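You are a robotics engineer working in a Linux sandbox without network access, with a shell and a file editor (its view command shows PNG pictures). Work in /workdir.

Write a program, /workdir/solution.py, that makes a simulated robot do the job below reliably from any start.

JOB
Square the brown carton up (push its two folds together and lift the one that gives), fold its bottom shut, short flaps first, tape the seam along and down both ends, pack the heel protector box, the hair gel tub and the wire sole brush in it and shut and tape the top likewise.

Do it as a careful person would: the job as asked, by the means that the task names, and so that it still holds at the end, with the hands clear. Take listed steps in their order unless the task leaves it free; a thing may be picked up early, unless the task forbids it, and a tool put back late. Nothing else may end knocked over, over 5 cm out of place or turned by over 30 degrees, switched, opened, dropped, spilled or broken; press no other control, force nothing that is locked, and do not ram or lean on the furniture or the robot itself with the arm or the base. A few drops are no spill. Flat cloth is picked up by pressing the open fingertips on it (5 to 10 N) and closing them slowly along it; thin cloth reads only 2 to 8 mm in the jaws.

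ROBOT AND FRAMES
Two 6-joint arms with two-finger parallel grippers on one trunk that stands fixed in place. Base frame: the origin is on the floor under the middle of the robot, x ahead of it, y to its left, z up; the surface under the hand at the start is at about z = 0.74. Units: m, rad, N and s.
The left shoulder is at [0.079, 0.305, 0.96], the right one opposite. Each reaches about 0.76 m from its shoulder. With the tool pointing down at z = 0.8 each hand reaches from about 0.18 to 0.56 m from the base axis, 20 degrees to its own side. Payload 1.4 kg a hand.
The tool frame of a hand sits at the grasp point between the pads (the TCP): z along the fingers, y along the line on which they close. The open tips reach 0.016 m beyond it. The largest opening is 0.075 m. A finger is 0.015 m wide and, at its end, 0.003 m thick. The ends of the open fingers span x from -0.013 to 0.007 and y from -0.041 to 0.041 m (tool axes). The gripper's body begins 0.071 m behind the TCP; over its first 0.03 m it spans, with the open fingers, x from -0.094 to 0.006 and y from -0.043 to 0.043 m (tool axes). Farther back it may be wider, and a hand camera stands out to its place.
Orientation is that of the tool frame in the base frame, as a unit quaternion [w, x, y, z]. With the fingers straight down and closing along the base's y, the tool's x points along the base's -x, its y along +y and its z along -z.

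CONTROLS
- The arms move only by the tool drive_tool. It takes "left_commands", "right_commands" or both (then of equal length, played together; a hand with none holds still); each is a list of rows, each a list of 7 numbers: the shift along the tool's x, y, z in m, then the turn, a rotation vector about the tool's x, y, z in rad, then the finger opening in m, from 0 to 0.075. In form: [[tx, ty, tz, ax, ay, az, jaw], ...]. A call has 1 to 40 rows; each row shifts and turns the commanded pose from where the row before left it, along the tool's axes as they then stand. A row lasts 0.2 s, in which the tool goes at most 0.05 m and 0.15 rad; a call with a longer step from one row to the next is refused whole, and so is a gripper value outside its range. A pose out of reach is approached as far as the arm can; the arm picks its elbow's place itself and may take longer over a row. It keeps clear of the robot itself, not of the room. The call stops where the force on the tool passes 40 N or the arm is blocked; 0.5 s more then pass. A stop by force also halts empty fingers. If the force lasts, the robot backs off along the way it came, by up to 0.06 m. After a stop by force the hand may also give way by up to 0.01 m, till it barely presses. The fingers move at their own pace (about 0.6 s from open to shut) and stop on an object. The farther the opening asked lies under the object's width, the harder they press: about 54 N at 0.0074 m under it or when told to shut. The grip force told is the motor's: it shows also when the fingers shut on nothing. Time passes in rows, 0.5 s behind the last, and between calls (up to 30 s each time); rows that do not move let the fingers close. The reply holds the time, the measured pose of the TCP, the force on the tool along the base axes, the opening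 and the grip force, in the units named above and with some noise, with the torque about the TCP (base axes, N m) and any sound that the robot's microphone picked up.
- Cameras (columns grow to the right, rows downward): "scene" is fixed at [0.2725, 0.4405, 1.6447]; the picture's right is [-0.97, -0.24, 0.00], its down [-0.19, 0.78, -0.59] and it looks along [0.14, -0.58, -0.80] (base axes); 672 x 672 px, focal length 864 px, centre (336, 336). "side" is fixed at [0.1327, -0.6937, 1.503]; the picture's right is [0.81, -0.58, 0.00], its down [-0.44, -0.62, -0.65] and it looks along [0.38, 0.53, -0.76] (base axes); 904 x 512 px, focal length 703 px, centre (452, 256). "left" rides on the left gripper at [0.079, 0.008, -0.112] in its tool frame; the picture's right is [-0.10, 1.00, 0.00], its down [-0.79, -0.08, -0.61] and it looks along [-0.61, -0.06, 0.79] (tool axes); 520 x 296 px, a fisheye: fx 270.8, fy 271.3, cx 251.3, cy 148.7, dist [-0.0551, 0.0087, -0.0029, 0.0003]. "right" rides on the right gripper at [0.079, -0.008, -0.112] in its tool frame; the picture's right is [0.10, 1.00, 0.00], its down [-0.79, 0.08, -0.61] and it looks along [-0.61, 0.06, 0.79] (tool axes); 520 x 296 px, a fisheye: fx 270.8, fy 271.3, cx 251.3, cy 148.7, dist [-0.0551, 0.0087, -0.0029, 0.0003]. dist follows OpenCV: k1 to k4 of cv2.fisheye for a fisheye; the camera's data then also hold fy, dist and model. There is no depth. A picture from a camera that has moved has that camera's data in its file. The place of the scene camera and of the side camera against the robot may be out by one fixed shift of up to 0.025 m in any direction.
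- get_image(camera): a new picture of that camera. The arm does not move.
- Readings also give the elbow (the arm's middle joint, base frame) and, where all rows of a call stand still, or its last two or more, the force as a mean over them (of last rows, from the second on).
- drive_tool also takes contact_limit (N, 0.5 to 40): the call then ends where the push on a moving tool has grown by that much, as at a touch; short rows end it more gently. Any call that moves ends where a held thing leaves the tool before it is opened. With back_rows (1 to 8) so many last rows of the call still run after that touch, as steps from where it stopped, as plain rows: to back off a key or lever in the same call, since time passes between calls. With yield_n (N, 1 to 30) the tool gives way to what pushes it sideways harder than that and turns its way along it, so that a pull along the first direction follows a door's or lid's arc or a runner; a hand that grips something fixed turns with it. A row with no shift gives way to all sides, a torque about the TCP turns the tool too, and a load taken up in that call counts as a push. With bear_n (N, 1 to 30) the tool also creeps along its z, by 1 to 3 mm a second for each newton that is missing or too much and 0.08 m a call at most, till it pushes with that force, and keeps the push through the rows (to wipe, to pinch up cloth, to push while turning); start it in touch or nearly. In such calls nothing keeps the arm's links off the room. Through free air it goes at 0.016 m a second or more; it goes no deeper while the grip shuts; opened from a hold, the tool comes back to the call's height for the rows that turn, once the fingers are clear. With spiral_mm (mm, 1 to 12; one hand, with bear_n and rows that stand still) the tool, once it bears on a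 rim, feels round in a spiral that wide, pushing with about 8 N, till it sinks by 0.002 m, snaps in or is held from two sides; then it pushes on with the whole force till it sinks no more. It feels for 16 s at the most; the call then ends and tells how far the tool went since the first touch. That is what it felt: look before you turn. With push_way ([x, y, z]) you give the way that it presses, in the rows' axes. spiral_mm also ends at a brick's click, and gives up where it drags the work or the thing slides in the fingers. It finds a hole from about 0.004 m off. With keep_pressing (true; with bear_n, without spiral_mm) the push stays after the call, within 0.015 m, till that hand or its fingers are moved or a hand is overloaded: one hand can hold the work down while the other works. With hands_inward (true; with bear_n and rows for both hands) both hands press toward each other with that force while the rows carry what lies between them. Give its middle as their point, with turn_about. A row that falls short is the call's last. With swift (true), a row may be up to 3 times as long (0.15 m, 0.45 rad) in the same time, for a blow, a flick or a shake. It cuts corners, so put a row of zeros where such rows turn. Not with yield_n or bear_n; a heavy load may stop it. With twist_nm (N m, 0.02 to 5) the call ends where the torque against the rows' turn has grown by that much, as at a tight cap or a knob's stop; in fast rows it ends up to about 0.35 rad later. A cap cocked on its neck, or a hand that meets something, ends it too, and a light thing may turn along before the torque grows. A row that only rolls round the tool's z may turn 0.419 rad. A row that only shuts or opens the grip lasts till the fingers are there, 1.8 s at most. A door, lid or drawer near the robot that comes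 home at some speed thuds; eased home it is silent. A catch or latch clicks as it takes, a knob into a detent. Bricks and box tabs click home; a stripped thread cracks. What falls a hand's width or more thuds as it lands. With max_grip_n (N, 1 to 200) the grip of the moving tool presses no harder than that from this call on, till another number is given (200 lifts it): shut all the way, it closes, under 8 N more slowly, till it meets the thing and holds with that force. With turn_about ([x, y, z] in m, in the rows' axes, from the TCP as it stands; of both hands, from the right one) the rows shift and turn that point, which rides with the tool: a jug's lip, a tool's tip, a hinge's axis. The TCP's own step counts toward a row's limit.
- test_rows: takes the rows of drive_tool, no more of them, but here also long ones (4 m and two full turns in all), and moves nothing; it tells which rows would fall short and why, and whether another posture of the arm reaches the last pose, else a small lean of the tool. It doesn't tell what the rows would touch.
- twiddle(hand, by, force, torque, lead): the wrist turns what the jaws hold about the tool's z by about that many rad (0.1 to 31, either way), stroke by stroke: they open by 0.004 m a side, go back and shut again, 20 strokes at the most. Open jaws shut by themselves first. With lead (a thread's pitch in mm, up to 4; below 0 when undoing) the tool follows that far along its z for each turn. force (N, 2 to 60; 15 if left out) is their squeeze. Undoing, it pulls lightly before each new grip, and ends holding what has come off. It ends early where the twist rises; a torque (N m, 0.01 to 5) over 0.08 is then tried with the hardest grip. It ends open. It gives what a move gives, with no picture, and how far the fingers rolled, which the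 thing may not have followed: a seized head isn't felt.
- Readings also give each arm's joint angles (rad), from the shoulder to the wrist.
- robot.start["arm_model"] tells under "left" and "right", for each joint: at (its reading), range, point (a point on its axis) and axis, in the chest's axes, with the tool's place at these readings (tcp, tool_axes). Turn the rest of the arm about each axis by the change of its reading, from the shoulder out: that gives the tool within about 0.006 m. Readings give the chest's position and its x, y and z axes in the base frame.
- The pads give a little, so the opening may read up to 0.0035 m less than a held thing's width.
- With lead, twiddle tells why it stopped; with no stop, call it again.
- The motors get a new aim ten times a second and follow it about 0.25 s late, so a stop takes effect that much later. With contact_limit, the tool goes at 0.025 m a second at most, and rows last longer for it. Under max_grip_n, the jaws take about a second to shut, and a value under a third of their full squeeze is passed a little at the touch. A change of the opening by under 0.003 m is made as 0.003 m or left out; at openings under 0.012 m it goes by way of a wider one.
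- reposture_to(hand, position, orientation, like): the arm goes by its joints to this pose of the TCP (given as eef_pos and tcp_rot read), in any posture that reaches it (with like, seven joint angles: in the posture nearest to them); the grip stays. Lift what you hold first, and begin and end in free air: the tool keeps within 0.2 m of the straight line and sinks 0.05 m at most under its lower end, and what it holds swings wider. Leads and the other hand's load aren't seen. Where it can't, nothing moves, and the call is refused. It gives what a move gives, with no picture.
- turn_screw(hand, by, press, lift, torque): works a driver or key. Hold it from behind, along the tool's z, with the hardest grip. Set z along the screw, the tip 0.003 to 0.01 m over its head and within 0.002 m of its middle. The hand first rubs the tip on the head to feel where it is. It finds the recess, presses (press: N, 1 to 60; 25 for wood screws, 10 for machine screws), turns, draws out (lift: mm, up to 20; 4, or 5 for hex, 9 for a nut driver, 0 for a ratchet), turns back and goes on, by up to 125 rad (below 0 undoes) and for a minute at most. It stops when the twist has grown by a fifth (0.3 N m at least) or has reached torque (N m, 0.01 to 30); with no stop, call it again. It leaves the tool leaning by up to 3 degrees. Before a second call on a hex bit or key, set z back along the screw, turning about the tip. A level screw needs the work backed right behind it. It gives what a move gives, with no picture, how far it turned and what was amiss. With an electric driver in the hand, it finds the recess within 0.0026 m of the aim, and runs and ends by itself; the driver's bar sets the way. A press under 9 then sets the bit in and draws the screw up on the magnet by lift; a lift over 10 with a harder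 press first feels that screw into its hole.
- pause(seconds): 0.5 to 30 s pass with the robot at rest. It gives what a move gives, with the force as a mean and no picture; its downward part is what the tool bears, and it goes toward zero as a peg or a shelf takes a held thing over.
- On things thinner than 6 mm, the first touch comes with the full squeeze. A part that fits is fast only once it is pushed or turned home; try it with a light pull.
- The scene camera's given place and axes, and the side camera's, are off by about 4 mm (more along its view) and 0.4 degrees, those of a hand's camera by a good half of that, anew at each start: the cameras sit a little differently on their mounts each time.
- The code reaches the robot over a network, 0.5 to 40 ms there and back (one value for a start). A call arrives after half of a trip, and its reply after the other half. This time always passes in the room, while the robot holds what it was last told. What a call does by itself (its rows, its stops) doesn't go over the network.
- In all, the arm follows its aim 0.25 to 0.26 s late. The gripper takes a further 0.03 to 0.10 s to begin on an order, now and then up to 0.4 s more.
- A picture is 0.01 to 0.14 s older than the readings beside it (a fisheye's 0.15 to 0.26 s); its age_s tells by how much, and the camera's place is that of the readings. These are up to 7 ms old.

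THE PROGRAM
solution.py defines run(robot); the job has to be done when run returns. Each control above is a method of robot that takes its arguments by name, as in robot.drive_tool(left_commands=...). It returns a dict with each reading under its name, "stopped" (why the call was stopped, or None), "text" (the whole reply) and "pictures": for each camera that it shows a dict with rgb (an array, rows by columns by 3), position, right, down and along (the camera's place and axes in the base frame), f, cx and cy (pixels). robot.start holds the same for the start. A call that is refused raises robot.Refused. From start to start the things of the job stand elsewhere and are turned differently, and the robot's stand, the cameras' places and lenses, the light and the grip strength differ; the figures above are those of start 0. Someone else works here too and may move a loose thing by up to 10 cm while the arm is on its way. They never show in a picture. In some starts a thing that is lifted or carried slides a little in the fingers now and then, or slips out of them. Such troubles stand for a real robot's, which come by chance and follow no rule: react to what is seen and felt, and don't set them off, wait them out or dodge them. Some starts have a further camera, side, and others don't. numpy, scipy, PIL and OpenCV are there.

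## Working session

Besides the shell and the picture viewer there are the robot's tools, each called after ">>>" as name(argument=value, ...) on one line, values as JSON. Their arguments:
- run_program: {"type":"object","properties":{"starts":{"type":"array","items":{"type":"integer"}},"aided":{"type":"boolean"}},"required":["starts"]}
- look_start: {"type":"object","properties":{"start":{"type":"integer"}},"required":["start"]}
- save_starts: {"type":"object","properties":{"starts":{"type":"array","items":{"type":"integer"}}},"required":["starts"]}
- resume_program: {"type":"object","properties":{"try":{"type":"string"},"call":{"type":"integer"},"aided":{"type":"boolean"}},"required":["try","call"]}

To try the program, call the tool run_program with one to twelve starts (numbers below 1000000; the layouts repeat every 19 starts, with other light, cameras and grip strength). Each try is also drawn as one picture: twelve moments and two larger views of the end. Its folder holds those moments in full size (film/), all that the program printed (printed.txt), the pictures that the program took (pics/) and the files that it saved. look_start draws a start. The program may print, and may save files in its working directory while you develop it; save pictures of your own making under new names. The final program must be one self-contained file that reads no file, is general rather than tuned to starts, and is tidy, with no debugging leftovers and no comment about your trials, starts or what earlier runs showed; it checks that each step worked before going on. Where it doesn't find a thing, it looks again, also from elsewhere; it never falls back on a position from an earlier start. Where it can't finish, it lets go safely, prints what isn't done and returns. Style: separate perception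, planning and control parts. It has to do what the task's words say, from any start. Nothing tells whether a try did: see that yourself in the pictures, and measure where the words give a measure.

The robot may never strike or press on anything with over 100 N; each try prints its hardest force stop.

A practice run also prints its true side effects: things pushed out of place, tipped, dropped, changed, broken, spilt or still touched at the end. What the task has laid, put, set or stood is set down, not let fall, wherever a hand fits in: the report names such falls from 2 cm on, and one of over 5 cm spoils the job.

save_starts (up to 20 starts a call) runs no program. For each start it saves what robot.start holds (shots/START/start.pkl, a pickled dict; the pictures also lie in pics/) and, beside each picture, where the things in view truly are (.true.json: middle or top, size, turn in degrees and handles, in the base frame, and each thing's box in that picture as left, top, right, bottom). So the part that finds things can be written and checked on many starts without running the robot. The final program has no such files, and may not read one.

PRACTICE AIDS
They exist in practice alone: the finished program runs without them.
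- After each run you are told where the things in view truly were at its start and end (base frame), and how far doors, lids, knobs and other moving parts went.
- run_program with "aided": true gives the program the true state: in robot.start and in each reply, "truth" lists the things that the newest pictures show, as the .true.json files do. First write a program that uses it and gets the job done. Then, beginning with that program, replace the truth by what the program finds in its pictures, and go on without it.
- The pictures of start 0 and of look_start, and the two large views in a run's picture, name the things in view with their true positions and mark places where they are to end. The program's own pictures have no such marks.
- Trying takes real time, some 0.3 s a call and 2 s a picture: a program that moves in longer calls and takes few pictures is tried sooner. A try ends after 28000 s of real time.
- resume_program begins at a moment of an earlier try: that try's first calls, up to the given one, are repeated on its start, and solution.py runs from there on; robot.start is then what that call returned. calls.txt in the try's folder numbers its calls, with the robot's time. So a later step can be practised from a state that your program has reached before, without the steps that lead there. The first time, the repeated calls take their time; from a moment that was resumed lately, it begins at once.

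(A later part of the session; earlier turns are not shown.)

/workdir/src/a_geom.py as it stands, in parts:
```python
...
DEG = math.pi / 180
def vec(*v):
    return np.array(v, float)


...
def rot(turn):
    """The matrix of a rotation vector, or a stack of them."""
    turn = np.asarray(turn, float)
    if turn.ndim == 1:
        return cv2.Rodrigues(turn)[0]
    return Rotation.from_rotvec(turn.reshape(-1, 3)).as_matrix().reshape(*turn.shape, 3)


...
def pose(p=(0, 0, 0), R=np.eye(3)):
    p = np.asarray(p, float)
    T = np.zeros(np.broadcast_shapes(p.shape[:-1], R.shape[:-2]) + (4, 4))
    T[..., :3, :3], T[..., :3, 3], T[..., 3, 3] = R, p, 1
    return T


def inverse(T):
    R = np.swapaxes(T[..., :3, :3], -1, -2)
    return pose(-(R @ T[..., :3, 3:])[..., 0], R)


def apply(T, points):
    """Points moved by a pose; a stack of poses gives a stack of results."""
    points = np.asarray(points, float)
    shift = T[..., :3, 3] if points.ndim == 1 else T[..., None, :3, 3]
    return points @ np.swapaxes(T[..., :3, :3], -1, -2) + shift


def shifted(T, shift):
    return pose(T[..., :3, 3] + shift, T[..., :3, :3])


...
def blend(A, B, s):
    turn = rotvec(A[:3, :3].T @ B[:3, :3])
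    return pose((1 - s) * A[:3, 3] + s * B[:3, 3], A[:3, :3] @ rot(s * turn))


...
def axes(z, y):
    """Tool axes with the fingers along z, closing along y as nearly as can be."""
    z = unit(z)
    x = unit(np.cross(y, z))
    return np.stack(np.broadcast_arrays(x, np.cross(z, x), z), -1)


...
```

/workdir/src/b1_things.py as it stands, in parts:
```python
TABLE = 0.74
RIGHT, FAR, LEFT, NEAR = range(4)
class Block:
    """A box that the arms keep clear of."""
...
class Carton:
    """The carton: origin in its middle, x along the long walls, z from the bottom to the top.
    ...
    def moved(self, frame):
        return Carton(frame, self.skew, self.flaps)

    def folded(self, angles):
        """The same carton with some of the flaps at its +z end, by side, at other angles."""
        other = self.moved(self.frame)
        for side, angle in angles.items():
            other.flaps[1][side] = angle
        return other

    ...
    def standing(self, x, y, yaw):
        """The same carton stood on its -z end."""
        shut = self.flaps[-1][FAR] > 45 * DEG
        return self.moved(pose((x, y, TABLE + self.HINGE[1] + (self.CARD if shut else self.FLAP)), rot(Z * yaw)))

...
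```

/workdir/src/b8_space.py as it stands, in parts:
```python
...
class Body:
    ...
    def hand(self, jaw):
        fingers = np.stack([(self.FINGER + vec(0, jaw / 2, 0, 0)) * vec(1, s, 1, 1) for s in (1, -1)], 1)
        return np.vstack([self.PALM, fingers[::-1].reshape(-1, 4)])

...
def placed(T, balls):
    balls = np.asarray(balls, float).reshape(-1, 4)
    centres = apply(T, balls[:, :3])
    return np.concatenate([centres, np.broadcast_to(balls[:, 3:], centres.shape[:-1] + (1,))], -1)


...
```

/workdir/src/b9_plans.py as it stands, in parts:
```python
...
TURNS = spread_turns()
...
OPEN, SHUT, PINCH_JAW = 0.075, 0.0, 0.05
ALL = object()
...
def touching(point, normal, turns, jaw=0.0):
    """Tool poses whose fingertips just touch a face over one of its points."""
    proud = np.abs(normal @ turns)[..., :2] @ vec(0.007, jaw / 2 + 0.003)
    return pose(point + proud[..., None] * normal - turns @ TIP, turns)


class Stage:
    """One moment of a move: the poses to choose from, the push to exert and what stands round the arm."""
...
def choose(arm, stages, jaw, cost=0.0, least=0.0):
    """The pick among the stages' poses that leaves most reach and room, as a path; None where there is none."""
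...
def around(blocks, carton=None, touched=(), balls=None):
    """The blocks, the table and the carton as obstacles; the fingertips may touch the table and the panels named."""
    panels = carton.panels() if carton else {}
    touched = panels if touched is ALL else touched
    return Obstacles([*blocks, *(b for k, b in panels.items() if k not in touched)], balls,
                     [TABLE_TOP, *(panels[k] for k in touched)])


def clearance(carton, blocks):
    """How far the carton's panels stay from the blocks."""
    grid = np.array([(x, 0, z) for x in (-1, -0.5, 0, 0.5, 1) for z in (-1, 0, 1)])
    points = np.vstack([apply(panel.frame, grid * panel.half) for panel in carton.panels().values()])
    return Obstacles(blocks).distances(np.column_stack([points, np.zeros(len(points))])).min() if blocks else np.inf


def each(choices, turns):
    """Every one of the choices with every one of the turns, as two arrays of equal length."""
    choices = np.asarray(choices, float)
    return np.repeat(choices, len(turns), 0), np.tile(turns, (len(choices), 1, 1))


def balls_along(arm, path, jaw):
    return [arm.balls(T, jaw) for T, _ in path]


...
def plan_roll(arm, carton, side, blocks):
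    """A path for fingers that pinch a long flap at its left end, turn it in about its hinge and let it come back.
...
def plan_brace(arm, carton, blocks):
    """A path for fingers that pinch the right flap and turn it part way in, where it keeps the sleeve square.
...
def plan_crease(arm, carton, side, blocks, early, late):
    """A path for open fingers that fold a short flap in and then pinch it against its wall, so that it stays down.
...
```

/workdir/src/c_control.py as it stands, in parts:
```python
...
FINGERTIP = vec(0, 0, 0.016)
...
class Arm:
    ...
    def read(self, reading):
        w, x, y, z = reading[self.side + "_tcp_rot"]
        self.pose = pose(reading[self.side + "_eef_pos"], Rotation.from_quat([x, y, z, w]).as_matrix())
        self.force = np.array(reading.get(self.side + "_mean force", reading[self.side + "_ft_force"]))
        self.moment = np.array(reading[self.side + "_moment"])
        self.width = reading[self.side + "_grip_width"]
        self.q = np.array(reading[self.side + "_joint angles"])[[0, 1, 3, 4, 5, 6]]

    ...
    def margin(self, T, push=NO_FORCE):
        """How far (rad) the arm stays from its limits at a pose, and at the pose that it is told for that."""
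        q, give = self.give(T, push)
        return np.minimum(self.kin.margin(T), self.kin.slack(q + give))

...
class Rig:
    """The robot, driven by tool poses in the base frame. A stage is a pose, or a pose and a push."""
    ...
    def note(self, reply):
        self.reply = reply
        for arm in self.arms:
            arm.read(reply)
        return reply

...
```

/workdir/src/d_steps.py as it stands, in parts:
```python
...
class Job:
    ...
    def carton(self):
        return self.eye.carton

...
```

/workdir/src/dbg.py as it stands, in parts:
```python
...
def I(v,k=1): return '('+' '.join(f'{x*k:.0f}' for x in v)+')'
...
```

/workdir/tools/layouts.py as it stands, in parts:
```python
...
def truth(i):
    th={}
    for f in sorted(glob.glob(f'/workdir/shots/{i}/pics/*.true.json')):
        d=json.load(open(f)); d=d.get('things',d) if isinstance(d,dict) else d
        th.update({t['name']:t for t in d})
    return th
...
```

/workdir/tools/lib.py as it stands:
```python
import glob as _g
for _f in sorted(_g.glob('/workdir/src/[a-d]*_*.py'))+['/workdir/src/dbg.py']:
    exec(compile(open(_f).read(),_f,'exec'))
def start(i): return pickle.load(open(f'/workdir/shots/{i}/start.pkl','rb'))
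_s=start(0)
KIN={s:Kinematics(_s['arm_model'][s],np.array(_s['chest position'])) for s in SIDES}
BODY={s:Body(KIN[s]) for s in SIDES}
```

```bash
cd /workdir; for r in 036 037 038 039 040 041 042; do d=$(ls -d runs/${r}_*); echo "== $d"; awk '/^def run/{f=1} f' $d/solution.py | cut -c1-260; tail -12 $d/printed.txt | cut -c1-300; done 2>/dev/null | head -150
```

```text
== runs/036_start15
def run(robot):
    rig=get_rig(robot); L,R=rig.arms
    fetch_gun(rig); hold=MEM['hold']
    th=see(rig); c=true_carton(th).upright(); B=true_blocks(th,skip=['red tape gun']); u=c.frame[:3,0]; seen=set(th)
    at=lambda x,z,tilt: gun_at(apply(c.frame,[x,0,z]),-u,tilt*DEG)@inverse(hold)
    E=0.1036+RR; H=0.0518+RR
    rig.travel(R,at(E+0.03,0.0,0),B); rig.settle(R); st(rig,'pre',[R],['red tape gun']); mark(rig)
    snap(rig,'pre','scene')
    rig.creep({R:[at(E+0.01,0,0),at(E-0.008,0,0)]},most=8); st(rig,'wall',[R]); print(roller(rig,c))
    for z in (0.015,0.03,0.045):
        rig.creep({R:[at(E-0.008,z,0)]},most=8,tries=1); st(rig,'up',[R]); print(roller(rig,c))
    snap(rig,'up','scene')
    for x,z,a in ((E-0.012,H-0.006,5),(0.095,H-0.006,10),(0.08,H-0.006,15),(0.06,H-0.006,15)):
        rig.creep({R:[at(x,z,a)]},most=8,tries=2); st(rig,'top',[R]); print(roller(rig,c))
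    snap(rig,'top','scene','side','left'); print({k:v for k,v in see(rig).items() if k not in seen and 'carton' not in k or 'tape' in k}); mark(rig)
[up] R(491 -246 1086) lag(1 -3 0) F(2 -1 -10) box(423 -118 854) yaw-64 up(-0 0 -100)|W 88 88|b 90 90 88 90|t -0 ? 0 1  
(10 -0 -7)
[top] R(478 -219 1105) lag(-3 6 4) F(-1 2 -1) box(423 -118 854) yaw-64 up(-0 0 -100)|W 88 88|b 90 90 88 90|t -0 ? 0 1  
(-12 0 10)
[top] R(472 -206 1105) lag(2 -3 3) F(4 -2 -1) box(423 -118 854) yaw-64 up(-0 0 -100)|W 88 88|b 90 90 88 90|t -0 ? 0 1  
(-3 1 9)
[top] R(456 -172 1106) lag(-0 2 5) F(0 1 0) box(423 -118 854) yaw-64 up(-0 0 -100)|W 88 88|b 90 90 88 90|t -0 ? 0 1  
(-25 3 11)
[top] R(447 -156 1105) lag(-1 0 4) F(-1 -0 -2) box(423 -118 854) yaw-64 up(-0 0 -100)|W 88 88|b 90 90 89 90|t -0 ? 0 1  
(-42 2 10)
{'red tape gun': {'name': 'red tape gun', 'centre': [0.452, -0.185, 1.067], 'size': [0.307, 0.125, 0.058], 'yaw': -57.0, 'tilt': 92, 'foot_top_z': [0.902, 1.233], 'handles': [[0.431, -0.148, 1.153]]}}
MARK  t 394.8 call 213
== runs/037_start15
def run(robot):
    rig=get_rig(robot); L,R=rig.arms
    hold=MEM['hold']
    th=see(rig); c=true_carton(th).upright(); B=true_blocks(th,skip=['red tape gun']); u=c.frame[:3,0]; seen=set(th)
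    at=lambda x,z,tilt: gun_at(apply(c.frame,[x,0,z]),-u,tilt*DEG)@inverse(hold)
    E=0.1036+RR; H=0.0518+RR
    rig.move(R,at(E,0,0),(at(E-0.003,0,0),-u*6),speed=0.04); rig.rest(1); st(rig,'wall',[R]); print(roller(rig,c))
    for z in (0.02,0.04):
        rig.move(R,(at(E-0.003,z,0),-u*6),speed=0.03); st(rig,'up',[R]); print(roller(rig,c))
    snap(rig,'up','scene')
    for a in (30,60,90):
        n=u*math.cos(a*DEG)+Z*math.sin(a*DEG)
        rig.move(R,(at(0.1036+0.009*math.cos(a*DEG),0.0518+0.009*math.sin(a*DEG),a/9),-n*6),speed=0.03); st(rig,'edge',[R]); print(roller(rig,c))
    for x in (0.08,0.05):
        rig.move(R,(at(x,H-0.003,12),-Z*11),speed=0.03); st(rig,'top',[R]); print(roller(rig,c))
    snap(rig,'top','scene'); print({k:v for k,v in see(rig).items() if k not in seen and 'carton' not in k or 'tape' in k}); mark(rig)
(2 -16 -18)
[edge] R(478 -229 1065) lag(-3 -5 -38) F(1 -7 -7) box(423 -118 854) yaw-64 up(-0 0 -100)|W 88 88|b 90 90 88 90|t -0 ? 0 1  
(2 -27 -28)
[edge] R(471 -221 1058) lag(-3 -11 -47) F(-3 -4 -6) box(423 -118 854) yaw-64 up(-0 0 -100)|W 88 88|b 90 90 88 90|t -0 ? 0 1  
(6 -35 -35)
   TEXT heard: snap
[top] R(455 -213 1027) lag(-5 -30 -78) F(5 -5 -1) box(423 -118 854) yaw-64 up(-0 0 -100)|W 88 88|b 90 90 88 90|t -0 ? 0 1  ['snap']
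(2 -67 -61)
[top] R(446 -202 1027) lag(-2 -46 -78) F(4 -8 -4) box(420 -117 854) yaw-66 up(-0 0 -100)|W 88 88|b 90 90 88 90|t -0 ? 0 2  
(-1 -75 -59)
{'red tape gun': {'name': 'red tape gun', 'centre': [0.438, -0.241, 0.993], 'size': [0.307, 0.125, 0.058], 'yaw': -108.0, 'tilt': 76, 'foot_top_z': [0.826, 1.161], 'handles': [[0.443, -0.189, 1.073]]}}
MARK  t 395.0 call 206
== runs/038_start15
def run(robot):
    rig=get_rig(robot); L,R=rig.arms
    hold=MEM['hold']
    th=see(rig); c=true_carton(th).upright(); B=true_blocks(th,skip=['red tape gun']); u=c.frame[:3,0]; seen=set(th)
    at=lambda x,z,tilt: gun_at(apply(c.frame,[x,0,z]),-u,tilt*DEG)@inverse(hold)
    E=0.1036+RR; H=0.0518+RR
    def go(x,z,a,f,tries=2):
        rig.creep({R:[(at(x,z,a),f)]},most=10,tries=tries,speed=0.05); print(roller(rig,c),I(R.force@c.frame[:3,:3]),end=' ')
    rig.move(R,at(E,0,0),speed=0.04)
    for z in (0,0.015,0.03,0.045): go(E-0.005,z,0,-u*5)
    print(); go(E-0.005,H-0.005,0,-u*2); go(E-0.008,H+0.002,0,NO_FORCE); snap(rig,'edge','scene')
    go(0.098,H+0.002,5,NO_FORCE,3); go(0.095,H,8,-Z*3); print(); snap(rig,'over','scene')
    for x in (0.09,0.07,0.05,0.03): go(x,H,10,-Z*7)
    st(rig,'top',[R]); snap(rig,'top','scene'); print({k:v for k,v in see(rig).items() if k not in seen and 'carton' not in k and 'gun' not in k or 'tape' in k and 'gun' not in k}); mark(rig)
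    L.trim*=0; rig.move(L,shifted(L.pose,Z*0.03-u*0.03),shifted(L.pose,Z*0.05-u*0.15),speed=0.08); st(rig,'Lgone',[R])
    for x in (0.0,-0.03): go(x,H,15,-Z*7)
    rig.move(R,at(-0.03,H+0.02,15),speed=0.04); rig.rest(2); st(rig,'lifted',[R]); snap(rig,'lifted','scene','left')
resume at [379.8      0.4005  -0.0632   0.9226   0.507   -0.2766   1.0407] nearest 0.00014142135623729392
  <rip>(6 -0 -50) (8 1 -5)   <rip>(6 -3 -42) (5 -0 -6)   <rip>(6 0 -22) (5 -0 -6) (6 1 -6) (4 -1 -6) 
(-10 0 12) (-1 -2 -7) (1 2 16) (-1 -4 -6) (-5 1 16) (1 -1 -2) (-4 -2 9) (1 1 2) 
  <rip>(6 -12 -28) (6 -3 -5)   <rip>(-10 -6 -25) (7 1 -4)   <rip>(-25 -2 -16) (11 2 -1) (-38 -2 -7) (11 2 -3) [top] R(445 -152 1087) lag(3 -8 -21) F(6 -10 -3) box(420 -108 862) yaw-64 up(4 -8 -100)|W 88 88|b 90 90 89 90|t -0 ? -0 2  
{}
MARK  t 404.3 call 218
  <rip>[Lgone] R(416 -99 1082) lag(-26 45 -26) F(0 1 -3) box(338 23 854) yaw-62 up(-0 0 -100)|W 88 88|b 90 90 89 90|t 1 ? 0 1  
(-123 -10 -25) (1 -2 -2) (-130 -13 -34) (-1 -1 -5)   <snap>[lifted] R(418 -70 1138) lag(10 5 11) F(0 -0 -5) box(332 36 854) yaw-59 up(-0 0 -100)|W 88 88|b 90 90 89 90|t 1 ? 0 1  
== runs/039_start15
def run(robot):
    rig=get_rig(robot); L,R=rig.arms
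    hold=MEM['hold']
    th=see(rig); c=true_carton(th).upright(); B=true_blocks(th,skip=['red tape gun']); u=c.frame[:3,0]; seen=set(th)
    at=lambda x,z,tilt: gun_at(apply(c.frame,[x,0,z]),-u,tilt*DEG)@inverse(hold)
    E=0.1036+RR; H=0.0518+RR
    def go(x,z,a,f,tries=2):
        rig.creep({R:[(at(x,z,a),f)]},most=10,tries=tries,speed=0.05); print(roller(rig,c),I(R.force@c.frame[:3,:3]),end=' ')
    rig.move(R,at(E,0,0),speed=0.04)
    for z in (0,0.02,0.04): go(E-0.005,z,0,-u*5)
    print(); go(E-0.005,H-0.005,0,-u*2); go(0.095,H+0.002,5,NO_FORCE); go(0.07,H,8,NO_FORCE); go(0.06,H,10,-Z*4); print()
    for x in (0.05,0.03,0.01): go(x,H,12,-Z*8)
    st(rig,'top',[]); snap(rig,'top','scene')
    L.trim*=0; rig.move(L,shifted(L.pose,Z*0.03-u*0.03),shifted(L.pose,Z*0.05-u*0.1),speed=0.08); rig.travel(L,pose([0.3,0.42,0.98],hand(0.3)),B); st(rig,'Lgone',[])
    for x,a in ((-0.015,22),(-0.04,33),(-0.06,44),(-0.08,55)): go(x,H,a,-Z*8)
    see(rig); st(rig,'end',[]); snap(rig,'end','scene','side'); mark(rig)
    go(-0.1,H,58,-Z*5); go(-0.115,H-0.002,60,-Z*2); see(rig); st(rig,'edge',[])
    for z in (0.045,0.03,0.015,0.0): go(-E-0.004,z,62,NO_FORCE)
    see(rig); st(rig,'down',[]); snap(rig,'down','scene','side'); mark(rig)
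resume at [379.8      0.4005  -0.0632   0.9226   0.507   -0.2766   1.0407] nearest 0.00014142135623729392
  <rip>(6 -0 -50) (8 1 -5)   <rip>(6 -2 -35) (5 -0 -5)   <rip>(6 -0 -14) (4 1 -8) 
(-5 0 10) (-0 -0 -5) (-10 -0 17) (-1 0 -2) (-31 1 12) (-0 2 -7)   <rip>(-42 -3 9) (1 0 -2) 
(-52 -2 7) (-0 -0 5)   <rip>(-73 1 7) (2 2 5)   <rip>(-94 0 7) (3 0 4) [top] box(423 -118 854) yaw-64 up(-0 0 -100)|W 88 88|b 90 90 90 90|t -0 ? 0 1  
[Lgone] box(424 -118 854) yaw-64 up(0 -0 -100)|W 88 88|b 90 90 90 90|t ? 0 0 1  
  <rip>(-120 -3 8) (2 -3 3)   <rip, rip>(-143 -2 8) (2 -1 4)   <rip>(-163 -2 7) (4 -2 3)   <rip>(-186 -2 6) (0 -0 4) [end] box(423 -118 854) yaw-64 up(-0 0 -100)|W 88 ?|b 90 90 90 90|t -0 ? 0 1  
MARK  t 410.8 call 218
  <rip>(-205 -0 7) (4 -3 2) (-222 -0 -6) (3 -2 -4) [edge] box(423 -118 854) yaw-64 up(-0 0 -100)|W 88 ?|b 90 90 90 90|t -0 ? 0 1  
(-224 1 -11) (1 1 -9) (-223 -0 -22) (2 -1 -1) (-223 -0 -37) (-0 1 -2) (-223 -0 -51) (0 -1 -0) [down] box(423 -118 854) yaw-64 up(-0 0 -100)|W 88 ?|b 90 90 90 90|t -0 ? 0 1  
MARK  t 419.5 call 233
== runs/040_start15
def run(robot):
    rig=get_rig(robot); L,R=rig.arms
    hold=MEM['hold']
    th=see(rig); c=true_carton(th).upright(); B=true_blocks(th,False,skip=['red tape gun']); u=c.frame[:3,0]; A=B+list(c.panels().values())
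    at=lambda x,z,tilt: gun_at(apply(c.frame,[x,0,z]),-u,tilt*DEG)@inverse(hold)
    E=0.1036+RR; H=0.0518+RR
    def go(x,z,a,f,tries=2):
        rig.creep({R:[(at(x,z,a),f)]},most=10,tries=tries,speed=0.05); print(roller(rig,c),I(R.force@c.frame[:3,:3]),end=' ')
    go(-0.1,H,58,-Z*5); go(-0.115,H-0.002,60,-Z*1); go(-E-0.01,0.04,62,NO_FORCE)
    p=plan_steady(L,c,B,np.vstack([R.balls(at(-E,z,a)) for z,a in ((0.04,62),(0,62),(0,48))])); print(L.note)
    rig.travel(L,p[0][0],A,jaw=SHUT); rig.settle(L); rig.creep({L:[p[1][0],p[1]]},tries=2); st(rig,'held',[L]); mark(rig)
    for z in (0.038,0.02,0.005): go(-E,z,62,u*5)
    snap(rig,'down','scene','side'); mark(rig)
    for a in (50,42,34,26,18):
        if a==34:
            go(-E,0.005,50,NO_FORCE,1); L.trim*=0; rig.move(L,p[0][0]); rig.travel(L,pose([0.3,0.42,0.98],hand(0.3)),A)
        print('\n',a,end=''); go(-E+0.002*(a<40),0.005,a,u*4*(a>40),1)
        if 'snap' in rig.reply['text']: break
    rig.move(R,at(-E-0.04,0.02,a),speed=0.05); L.trim*=0; rig.move(L,shifted(L.pose,Z*0.03)); rig.travel(L,pose([0.4,0.3,1.0],hand(-1.2,0.6)),A); see(rig); st(rig,'off',[]); snap(rig,'cut','scene','side','left'); mark(rig)
resume at [410.8      0.301    0.4194   0.98     0.3324   0.0766   1.0481] nearest 0.00017320508075687667
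  <rip>(-205 1 6) (2 -1 1) (-220 0 -1) (1 0 -1) (-230 1 -16) (-2 2 -7) (0.95, 0.0147, 0.0147)
  <left hand out of reach, approached as far as the arm can: row 1 (row 1: the arm would meet the other arm; short by 0.012 m and 0.035 rad)>[held] L(424 -140 923) lag(0 0 0) F(0 0 1) box(424 -118 854) yaw-64 up(0 -0 -100)|W 88 88|b 90 90 90 90|t ? 0 0 1  
MARK  t 424.0 call 229
(-190 1 -2) (-2 2 -7) (-203 8 -26) (1 0 -3) (-206 3 -45) (1 0 -2) MARK  t 430.8 call 237

 50(-214 2 -48) (-6 3 -7) 
 42(-211 -0 -46) (-3 3 -6) (-251 13 -49) (3 -2 -2) 
 34  <snap>(-229 7 -43) (-3 3 -6) [off] box(434 -148 854) yaw-62 up(-0 0 -100)|W 88 ?|b 90 90 90 90|t -0 ? 0 1  
MARK  t 449.6 call 252
== runs/041_start15
def run(robot):
    rig=get_rig(robot); L,R=rig.arms; rng=np.random.default_rng(1); out=[]
    def rows(A,path,jaw):
        P=[A]+path; return [Rig._row(a,b,jaw) for a,b in zip(P,P[1:])]
    n=0
    while n<130:
```

```bash
cd /workdir; cat > tmp/t.py <<'E'
exec(open('/workdir/tools/layouts.py').read().split("if __name__")[0])
for i in range(19):
    th=truth(i); s=f'{i:2d} '
    for n,t in th.items():
        if n.startswith('brown') and n!='brown carton': continue
        if 'centre' in t: s+=f"{n.split()[-1][:5]}{I(t['centre'][:2],100)}{t['yaw']:.0f} "
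    print(s)
E
python3 tmp/t.py; python3 tools/layouts.py
```

```text
 0 carto(43 -27)-58 box(33 10)-165 tub(41 4)-168 brush(38 -4)-171 gun(46 -67)5 board(37 4)-168 leafl(78 -32)-107 
 1 box(44 25)47 tub(34 26)44 brush(32 34)41 board(38 28)44 
 2 carto(50 -6)-72 box(50 19)-93 tub(58 25)-96 brush(66 20)-99 board(57 21)-96 
 3 carto(33 -11)-89 box(40 23)126 tub(37 13)123 brush(28 12)120 board(35 17)123 gun(35 -50)-6 
 4 carto(37 -26)12 box(32 15)-167 tub(40 9)-170 brush(38 0)-173 board(36 8)-170 
 5 carto(32 -20)-102 box(30 10)-85 tub(37 17)-88 brush(45 13)-91 gun(42 -52)-14 board(37 13)-88 leafl(73 -14)-78 
 6 carto(40 -23)-60 box(48 19)114 tub(44 11)111 brush(35 11)108 board(43 14)111 gun(44 -60)-20 
 7 carto(35 -21)-65 box(44 1)12 tub(36 7)9 brush(39 16)6 
 8 carto(48 -10)-110 box(52 12)3 tub(45 20)0 brush(49 28)-3 board(49 20)0 
 9 carto(45 -18)-119 box(49 16)99 tub(42 9)96 brush(34 12)93 board(42 13)96 
10 carto(51 -26)-95 box(37 9)-123 tub(47 10)-126 brush(51 2)-129 board(44 7)-126 
11 carto(45 -20)-82 box(53 17)146 tub(54 7)143 brush(46 3)140 
12 carto(48 -25)-103 box(48 13)171 tub(53 4)168 brush(47 -3)165 
13 carto(48 -15)-74 box(39 5)-67 tub(44 14)-70 brush(53 13)-73 board(45 10)-70 
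14 carto(37 -9)-74 box(38 14)23 tub(30 19)20 brush(31 27)17 board(34 20)20 
15 carto(44 -12)-86 box(57 18)72 tub(48 14)69 brush(42 21)66 board(49 18)69 
16 carto(49 -20)-78 box(42 19)-80 tub(49 27)-83 brush(57 24)-86 board(49 23)-83 gun(55 -50)7 
17 carto(42 -14)-111 box(24 21)-86 tub(31 28)-89 brush(39 24)-92 board(31 24)-89 leafl(75 -17)-100 gun(38 -53)-7 
18 carto(32 -25)-86 box(45 9)87 tub(37 4)84 brush(29 8)81 gun(42 -55)-22 board(38 8)84 
[('heel protector box', [0.075, 0.05, 0.032]), ('hair gel tub', [0.054, 0.054, 0.037]), ('wire sole brush', [0.14, 0.03, 0.026]), ('red tape gun', [0.307, 0.125, 0.058]), ('goods board', [0.17, 0.22, 0.008]), ('carton leaflet', [0.42, 0.193, 0.265])]
[('heel protector box', [0.075, 0.05, 0.032]), ('hair gel tub', [0.054, 0.054, 0.037]), ('wire sole brush', [0.14, 0.03, 0.026]), ('goods board', [0.17, 0.22, 0.008])]
```

View /workdir/tmp/a.png

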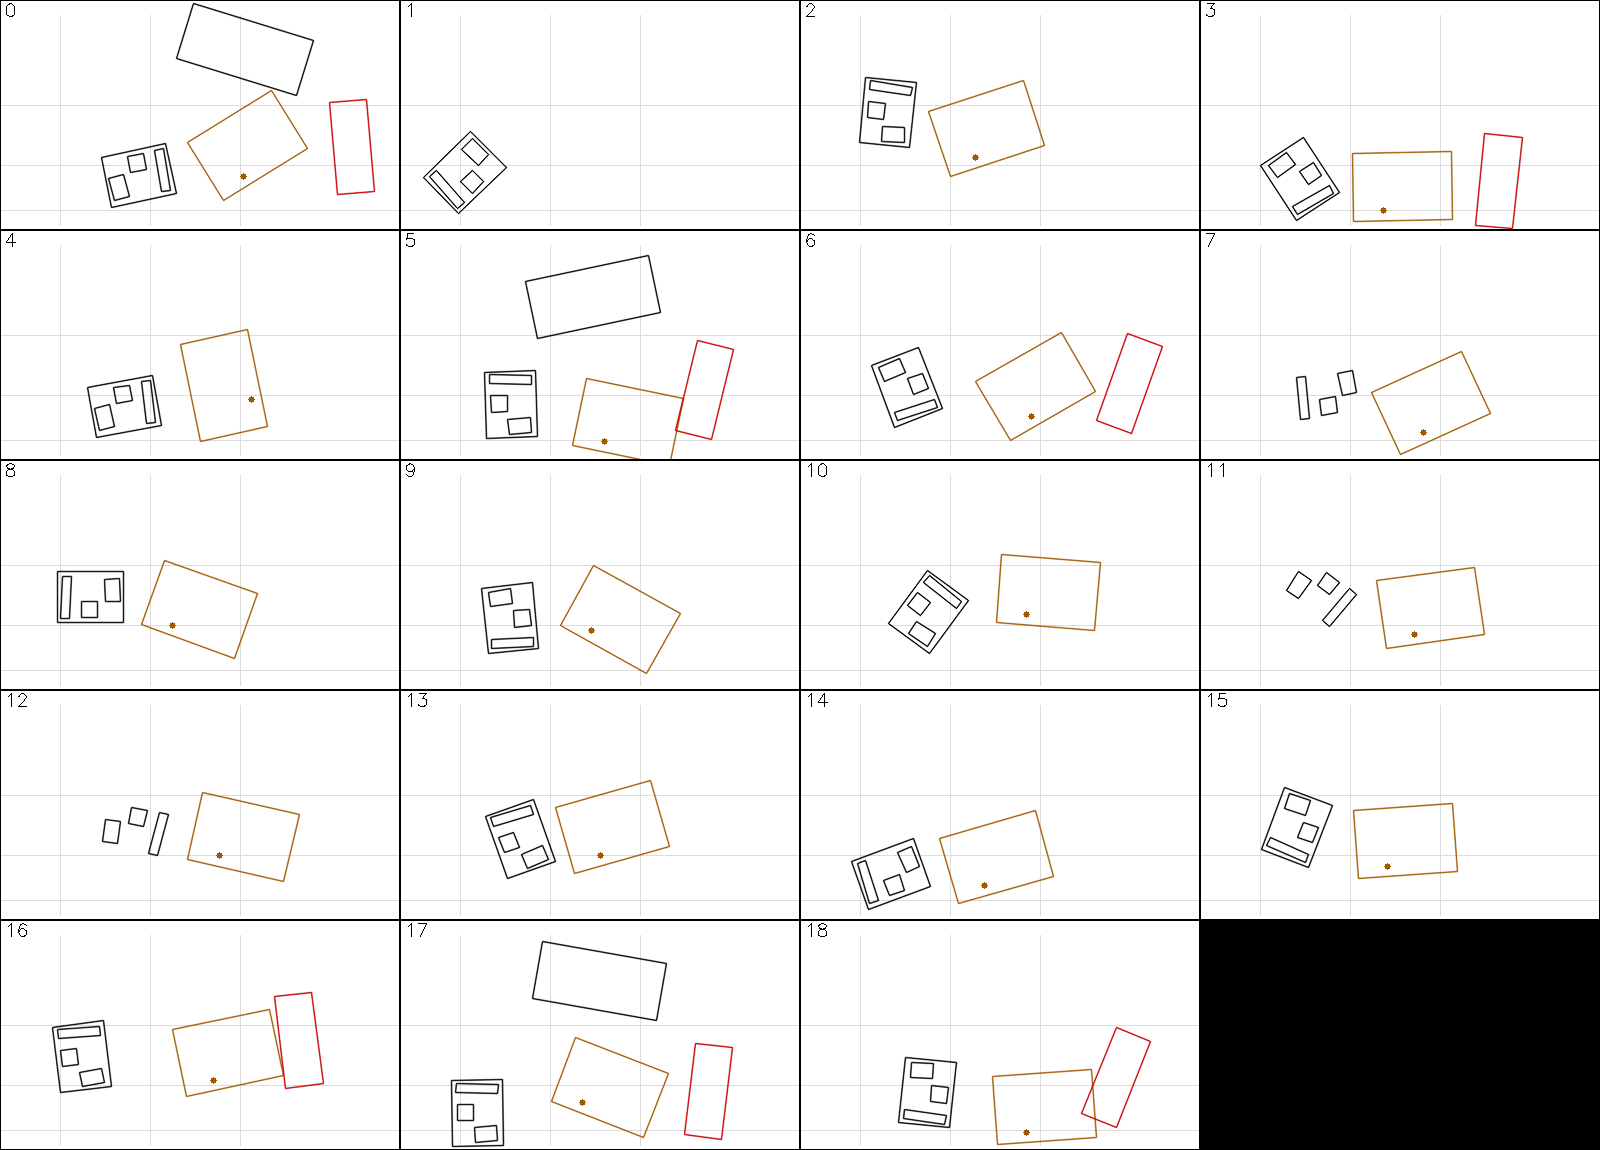

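```bash
cd /workdir; cat >> src/b1_things.py <<'E'


class Gun:
    """The tape gun as it lies on its side: origin in its middle, x to its nose, z up. It tapes toward its -y."""

    LEVEL, WEIGHT, HEAVY_AT = TABLE + 0.029, 3.6, vec(0.015, 0, 0)
    ROLLER, RADIUS, HANDLE = vec(0.1415, -0.0505, 0), 0.012, 0.022
    BALLS = np.array([(x, -0.0177, 0, 0.015) for x in (-0.145, -0.12, -0.095, -0.07)]
                     + [(0.034 + 0.032 * math.cos(a), 0.008 + 0.032 * math.sin(a), 0, 0.029) for a in np.arange(8) * math.pi / 4]
                     + [(0.1, -0.035, 0, 0.028), (0.135, -0.045, 0, 0.026), (-0.02, -0.01, -0.007, 0.022)])
    CARRYING = pose((-0.062, -0.0177, 0), hand())  # the hand can take it like this where it lies
    TAPING = pose((-0.048, -0.0177, -0.002), rot(-Y * 15 * DEG) @ hand(math.pi))  # and tape with it only like this

    @classmethod
    def lying(cls, x, y, yaw):
        return pose((x, y, cls.LEVEL), rot(Z * yaw))

    @staticmethod
    def blocks(frame):
        return [Block(frame @ pose(middle), size) for middle, size in (((-0.09, -0.0177, -0.007), (0.13, 0.024, 0.044)),
                                                                       ((0.034, 0.008, 0), (0.11, 0.11, 0.058)),
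                                                                       ((0.11, -0.035, 0), (0.09, 0.056, 0.058)))]
E
cat >> src/b9_plans.py <<'E'


# =============================================================================
# Planning: taping
# =============================================================================

_END, _TOP = Carton.LENGTH / 2 + Carton.CARD + Gun.RADIUS, Carton.HINGE[1] + Carton.CARD + Gun.RADIUS
# The roller's x and z on the carton, the gun's tilt in degrees, and its push along x and downward.
UP_AND_ON = [(_END + 0.03, 0, 0, 0, 0), (_END, 0, 0, 0, 0), *((_END - 0.005, z, 0, -5, 0) for z in (0, 0.02, 0.04)),
             (_END - 0.005, _TOP - 0.005, 0, -2, 0), (0.095, _TOP + 0.002, 5, 0, 0), (0.07, _TOP, 8, 0, 0),
             (0.06, _TOP, 10, 0, 4), *((x, _TOP, 12, 0, 8) for x in (0.05, 0.03, 0.01))]
ALONG = [(-0.015, _TOP, 22, 0, 8), (-0.04, _TOP, 33, 0, 8), (-0.06, _TOP, 44, 0, 8), (-0.08, _TOP, 55, 0, 8),
         (-0.1, _TOP, 58, 0, 5), (-0.115, _TOP - 0.002, 60, 0, 1), (-_END - 0.01, 0.04, 62, 0, 0)]
DOWN = [*((-_END, z, 62, 5, 0) for z in (0.038, 0.02, 0.003)), (-_END, 0.003, 56, 0, 0)]
CUTTING = [(-_END + 0.002, 0.003, tilt, 0, 0) for tilt in (44, 36, 28, 20)]


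def plan_taping(carton, hold, moments):
    """The path of the hand for some moments of the taping; hold is the gun's frame in the hand's."""
    u = carton.frame[:3, 0]
    path = []
    for x, z, tilt, along, down in moments:
        turn = rot(np.cross(u, Z) * tilt * DEG) @ np.column_stack([-Z, u, np.cross(u, Z)])
        path.append((pose(apply(carton.frame, (x, 0, z)) - turn @ Gun.ROLLER, turn) @ inverse(hold), u * along - Z * down))
    return path


def plan_steady(arm, carton, blocks, balls):
    """A path for a fingertip that presses the shut carton on the table, beside the tape."""
    spot, turns = each([(x, y, Carton.HINGE[1] + Carton.CARD) for x in (-0.03, 0, 0.03, 0.06) for y in (0, 0.035)], TURNS[::2])
    space = around(blocks, carton, ALL, balls)
    stages = [Stage(touching(apply(carton.frame, spot) + Z * h, Z, turns), space, -Z * push) for h, push in ((0.03, 0), (0, 0), (0, 13))]
    return choose(arm, stages, SHUT, 1.5 * (1 + turns[:, 2, 2]), 0.004)


# =============================================================================
# Planning: taking things and setting them down
# =============================================================================

def plan_transfer(arm, grips, start, goal, spaces, jaw, cost=0.0, least=0.002):
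    """A path that takes a thing by one of the grips, lifts it, sets it down at the goal and leaves it."""
    back = grips @ pose(-Z * 0.07)
    poses = [start @ back, start @ grips, shifted(start @ grips, Z * 0.04),
             shifted(goal @ grips, Z * 0.04), goal @ grips, goal @ back]
    return choose(arm, [Stage(T, spaces[i // 3]) for i, T in enumerate(poses)], jaw, cost, least)


CLASP, CLASP_JAW = 7.0, 0.04


def plan_tipping(left, right, carton, goal, blocks):
    """Paths for two hands that clasp the carton by its end walls, lift it, turn it on its side and set it down."""
    lifted = [shifted(T, Z * (TABLE + 0.14 - T[2, 3])) for T in (carton.frame, goal)]
    places = [carton.frame, *(blend(*lifted, s) for s in np.linspace(0, 1, 7)), shifted(goal, -Z * 0.004)]
    if min(clearance(carton.moved(T), blocks) for T in places) < 0.008:
        return None
    moments = [(places[0], 0.025, 0), (places[0], 0, 0), *((T, 0, CLASP) for T in places), (places[-1], 0, 0), (goal, 0.025, 0)]
    paths = {}
    for arm, side in ((left, LEFT), (right, RIGHT)):
        wall = inverse(carton.frame) @ carton.wall(side)
        out = wall[:3, 1]
        turns = np.array([rot(out * roll) @ axes(-out, Z) @ rot(Y * tilt)
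                          for roll in np.arange(0, 360, 10) * DEG for tilt in np.arange(-60, 61, 6) * DEG])
        grips = touching(apply(wall, Y * Carton.CARD), out, turns, CLASP_JAW)
        stages = [Stage(T @ shifted(grips, out * off), around(blocks, carton.moved(T), [(side, 0)]), -T[:3, :3] @ out * push)
                  for T, off, push in moments]
        paths[arm] = choose(arm, stages, CLASP_JAW, np.abs(turns[:, 2, 1]), 0.002)
        if paths[arm] is None:
            return None
    return paths
E
cat > tmp/t.py <<'E'
exec(open('/workdir/tools/lib.py').read())
import time
class Rb: start=start(0)
rig=Rig(Rb); L,R=rig.arms
print('staging: margin nat/rev')
for y in (-0.54,-0.6,-0.66):
  for x in (0.38,0.44,0.5):
    print(x,y,[ (a,round(min(R.margin(shifted(Gun.lying(x,y,a*DEG)@g,Z*h)) for h in (0,0.08) for g in (Gun.CARRYING,Gun.TAPING)),2).item()) for a in (10,25,40,55,70)])
hold=inverse(Gun.TAPING)
base=Carton.lying(0.4,-0.2,0)
for x,y,a in [(x,y,a) for x in (0.40,0.43,0.46) for y in (-0.2,-0.25) for a in (-44,-52,-60)]:
  s=f'{x} {y} {a}'
  for shut in (0,1):
    c=base.standing(x,y,a*DEG)
    if shut: c.flaps[-1][:]=90*DEG; c=c.standing(x,y,a*DEG)
    f=lambda p,arm:(f'{arm.note[0]*100:.0f}/{arm.note[1]*1000:.0f}' if p else '--')
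    R.weight=0; R.cargo=np.zeros((0,4)); R.point=FINGERTIP
    s+=' | roll '+' '.join(f(plan_roll(L,c.folded(st_),side,[]),L) for side,st_ in ((NEAR,{}),(FAR,{NEAR:42*DEG})))
    b=plan_brace(R,c,[]); s+=' br '+f(b,R)
    if b: s+=' '+f(plan_crease(L,c,LEFT,[],*balls_along(R,b[5:7],0.004)),L)
    s+=' '+f(plan_crease(R,c,RIGHT,[],None,None),R)
    c=c.folded(dict.fromkeys(range(4),90*DEG))
    R.weight=3.6; R.weight_at=apply(hold,Gun.HEAVY_AT); R.point=apply(hold,Gun.ROLLER); R.cargo=placed(hold,Gun.BALLS)
    m=[min(R.margin(*t) for t in plan_taping(c,hold,k)) for k in (UP_AND_ON,ALONG,DOWN,CUTTING)]
    s+=' tape'+I(m,100)+' '+f(plan_steady(L,c,[],np.vstack(balls_along(R,plan_taping(c,hold,ALONG[-1:]+DOWN),0.022))),L)
  print(s)
E
python3 tmp/t.py
```

```text
staging: margin nat/rev
0.38 -0.54 [(10, 0.05), (25, 0.34), (40, 0.54), (55, 0.41), (70, 0.17)]
0.44 -0.54 [(10, -0.08), (25, 0.21), (40, 0.4), (55, 0.31), (70, 0.0)]
0.5 -0.54 [(10, -0.19), (25, 0.11), (40, 0.13), (55, -0.11), (70, -1.91)]
0.38 -0.6 [(10, 0.14), (25, 0.42), (40, 0.41), (55, 0.18), (70, -0.47)]
0.44 -0.6 [(10, 0.01), (25, 0.27), (40, 0.23), (55, -0.49), (70, -2.15)]
0.5 -0.6 [(10, -0.73), (25, -1.04), (40, -1.33), (55, -2.29), (70, -4.03)]
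0.38 -0.66 [(10, 0.21), (25, 0.26), (40, 0.08), (55, -1.52), (70, -2.99)]
0.44 -0.66 [(10, -0.48), (25, -0.79), (40, -1.14), (55, -2.95), (70, -4.54)]
0.5 -0.66 [(10, -2.58), (25, -2.89), (40, -3.17), (55, -4.6), (70, -6.29)]
0.4 -0.2 -44 | roll 9/26 16/20 br 56/14 79/6 32/9 tape(38 40 29 34) 63/24 | roll -- 6/16 br 46/14 94/6 31/10 tape(38 21 19 16) 33/23
0.4 -0.2 -52 | roll 9/26 12/20 br 56/14 66/6 34/10 tape(48 41 35 47) 69/23 | roll 5/4 5/11 br 45/14 75/6 29/10 tape(48 35 35 29) 51/21
0.4 -0.2 -60 | roll 12/26 9/20 br 56/14 48/6 27/10 tape(60 36 29 57) 63/22 | roll 5/11 5/4 br 46/14 52/6 42/10 tape(54 36 29 38) 68/26
0.4 -0.25 -44 | roll 22/26 31/20 br 54/14 60/6 16/9 tape(27 25 12 24) 44/21 | roll 6/26 16/20 br 43/14 86/6 34/9 tape(27 8 0 2) 45/24
0.4 -0.25 -52 | roll 21/26 25/20 br 52/14 41/6 34/9 tape(36 40 28 34) 39/31 | roll 6/26 10/20 br 42/14 69/6 31/9 tape(36 20 18 15) 54/23
0.4 -0.25 -60 | roll 23/26 22/20 br 52/14 39/6 36/10 tape(47 38 32 46) 61/16 | roll 8/26 7/20 br 41/14 46/6 31/10 tape(47 33 32 27) 58/20
0.43 -0.2 -44 | roll 14/26 20/20 br 67/14 59/6 18/9 tape(40 39 29 35) 40/24 | roll 6/8 7/18 br 58/14 84/6 29/10 tape(40 22 17 18) 38/37
0.43 -0.2 -52 | roll 15/26 16/20 br 67/14 39/6 24/10 tape(51 52 46 49) 22/20 | roll 7/11 7/14 br 57/14 65/6 28/10 tape(51 38 31 33) 72/23
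0.43 -0.2 -60 | roll 18/26 14/20 br 67/14 36/6 32/10 tape(63 45 38 62) 58/18 | roll 7/19 7/8 br 57/14 46/6 35/10 tape(62 45 38 43) 64/20
0.43 -0.25 -44 | roll 26/26 34/20 br 65/14 35/6 10/4 tape(30 24 12 25) 64/23 | roll 12/26 20/20 br 56/14 70/6 33/9 tape(30 9 1 4) 39/25
0.43 -0.25 -52 | roll 27/26 29/20 br 64/14 42/6 25/9 tape(39 40 29 35) 42/20 | roll 12/26 15/20 br 54/14 53/6 30/9 tape(39 22 19 18) 31/31
0.43 -0.25 -60 | roll 29/26 27/20 br 63/14 -- 29/10 tape(50 48 42 48) 65/18 | roll 15/26 12/20 br 53/14 54/6 32/10 tape(50 37 33 32) 51/19
0.46 -0.2 -44 | roll 19/26 24/20 br 79/14 47/6 -- tape(42 40 30 38) 25/23 | roll 5/22 9/20 br 71/14 74/6 33/9 tape(42 25 14 22) 37/24
0.46 -0.2 -52 | roll 21/26 21/20 br 79/14 45/6 27/9 tape(53 57 50 52) 73/25 | roll 5/26 7/18 br 70/14 52/6 30/9 tape(53 41 29 38) 48/22
0.46 -0.2 -60 | roll 25/26 19/20 br 79/14 19/7 35/10 tape(65 53 47 68) 55/15 | roll 10/26 7/16 br 70/14 40/6 35/10 tape(65 53 43 50) 26/10
0.46 -0.25 -44 | roll 31/26 38/20 br 77/14 31/6 -- tape(32 24 13 27) 33/23 | roll 17/26 24/20 br 68/14 47/6 27/4 tape(32 10 -0 7) 43/30
0.46 -0.25 -52 | roll 32/26 33/20 br 75/14 7/2 15/4 tape(42 41 31 38) 40/25 | roll 18/26 20/20 br 66/14 53/6 27/9 tape(42 26 16 22) 34/20
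0.46 -0.25 -60 | roll 35/26 31/20 br 75/14 -- 35/9 tape(53 58 51 52) 51/6 | roll 22/26 17/20 br 66/14 26/7 33/10 tape(53 42 31 37) 62/18
```

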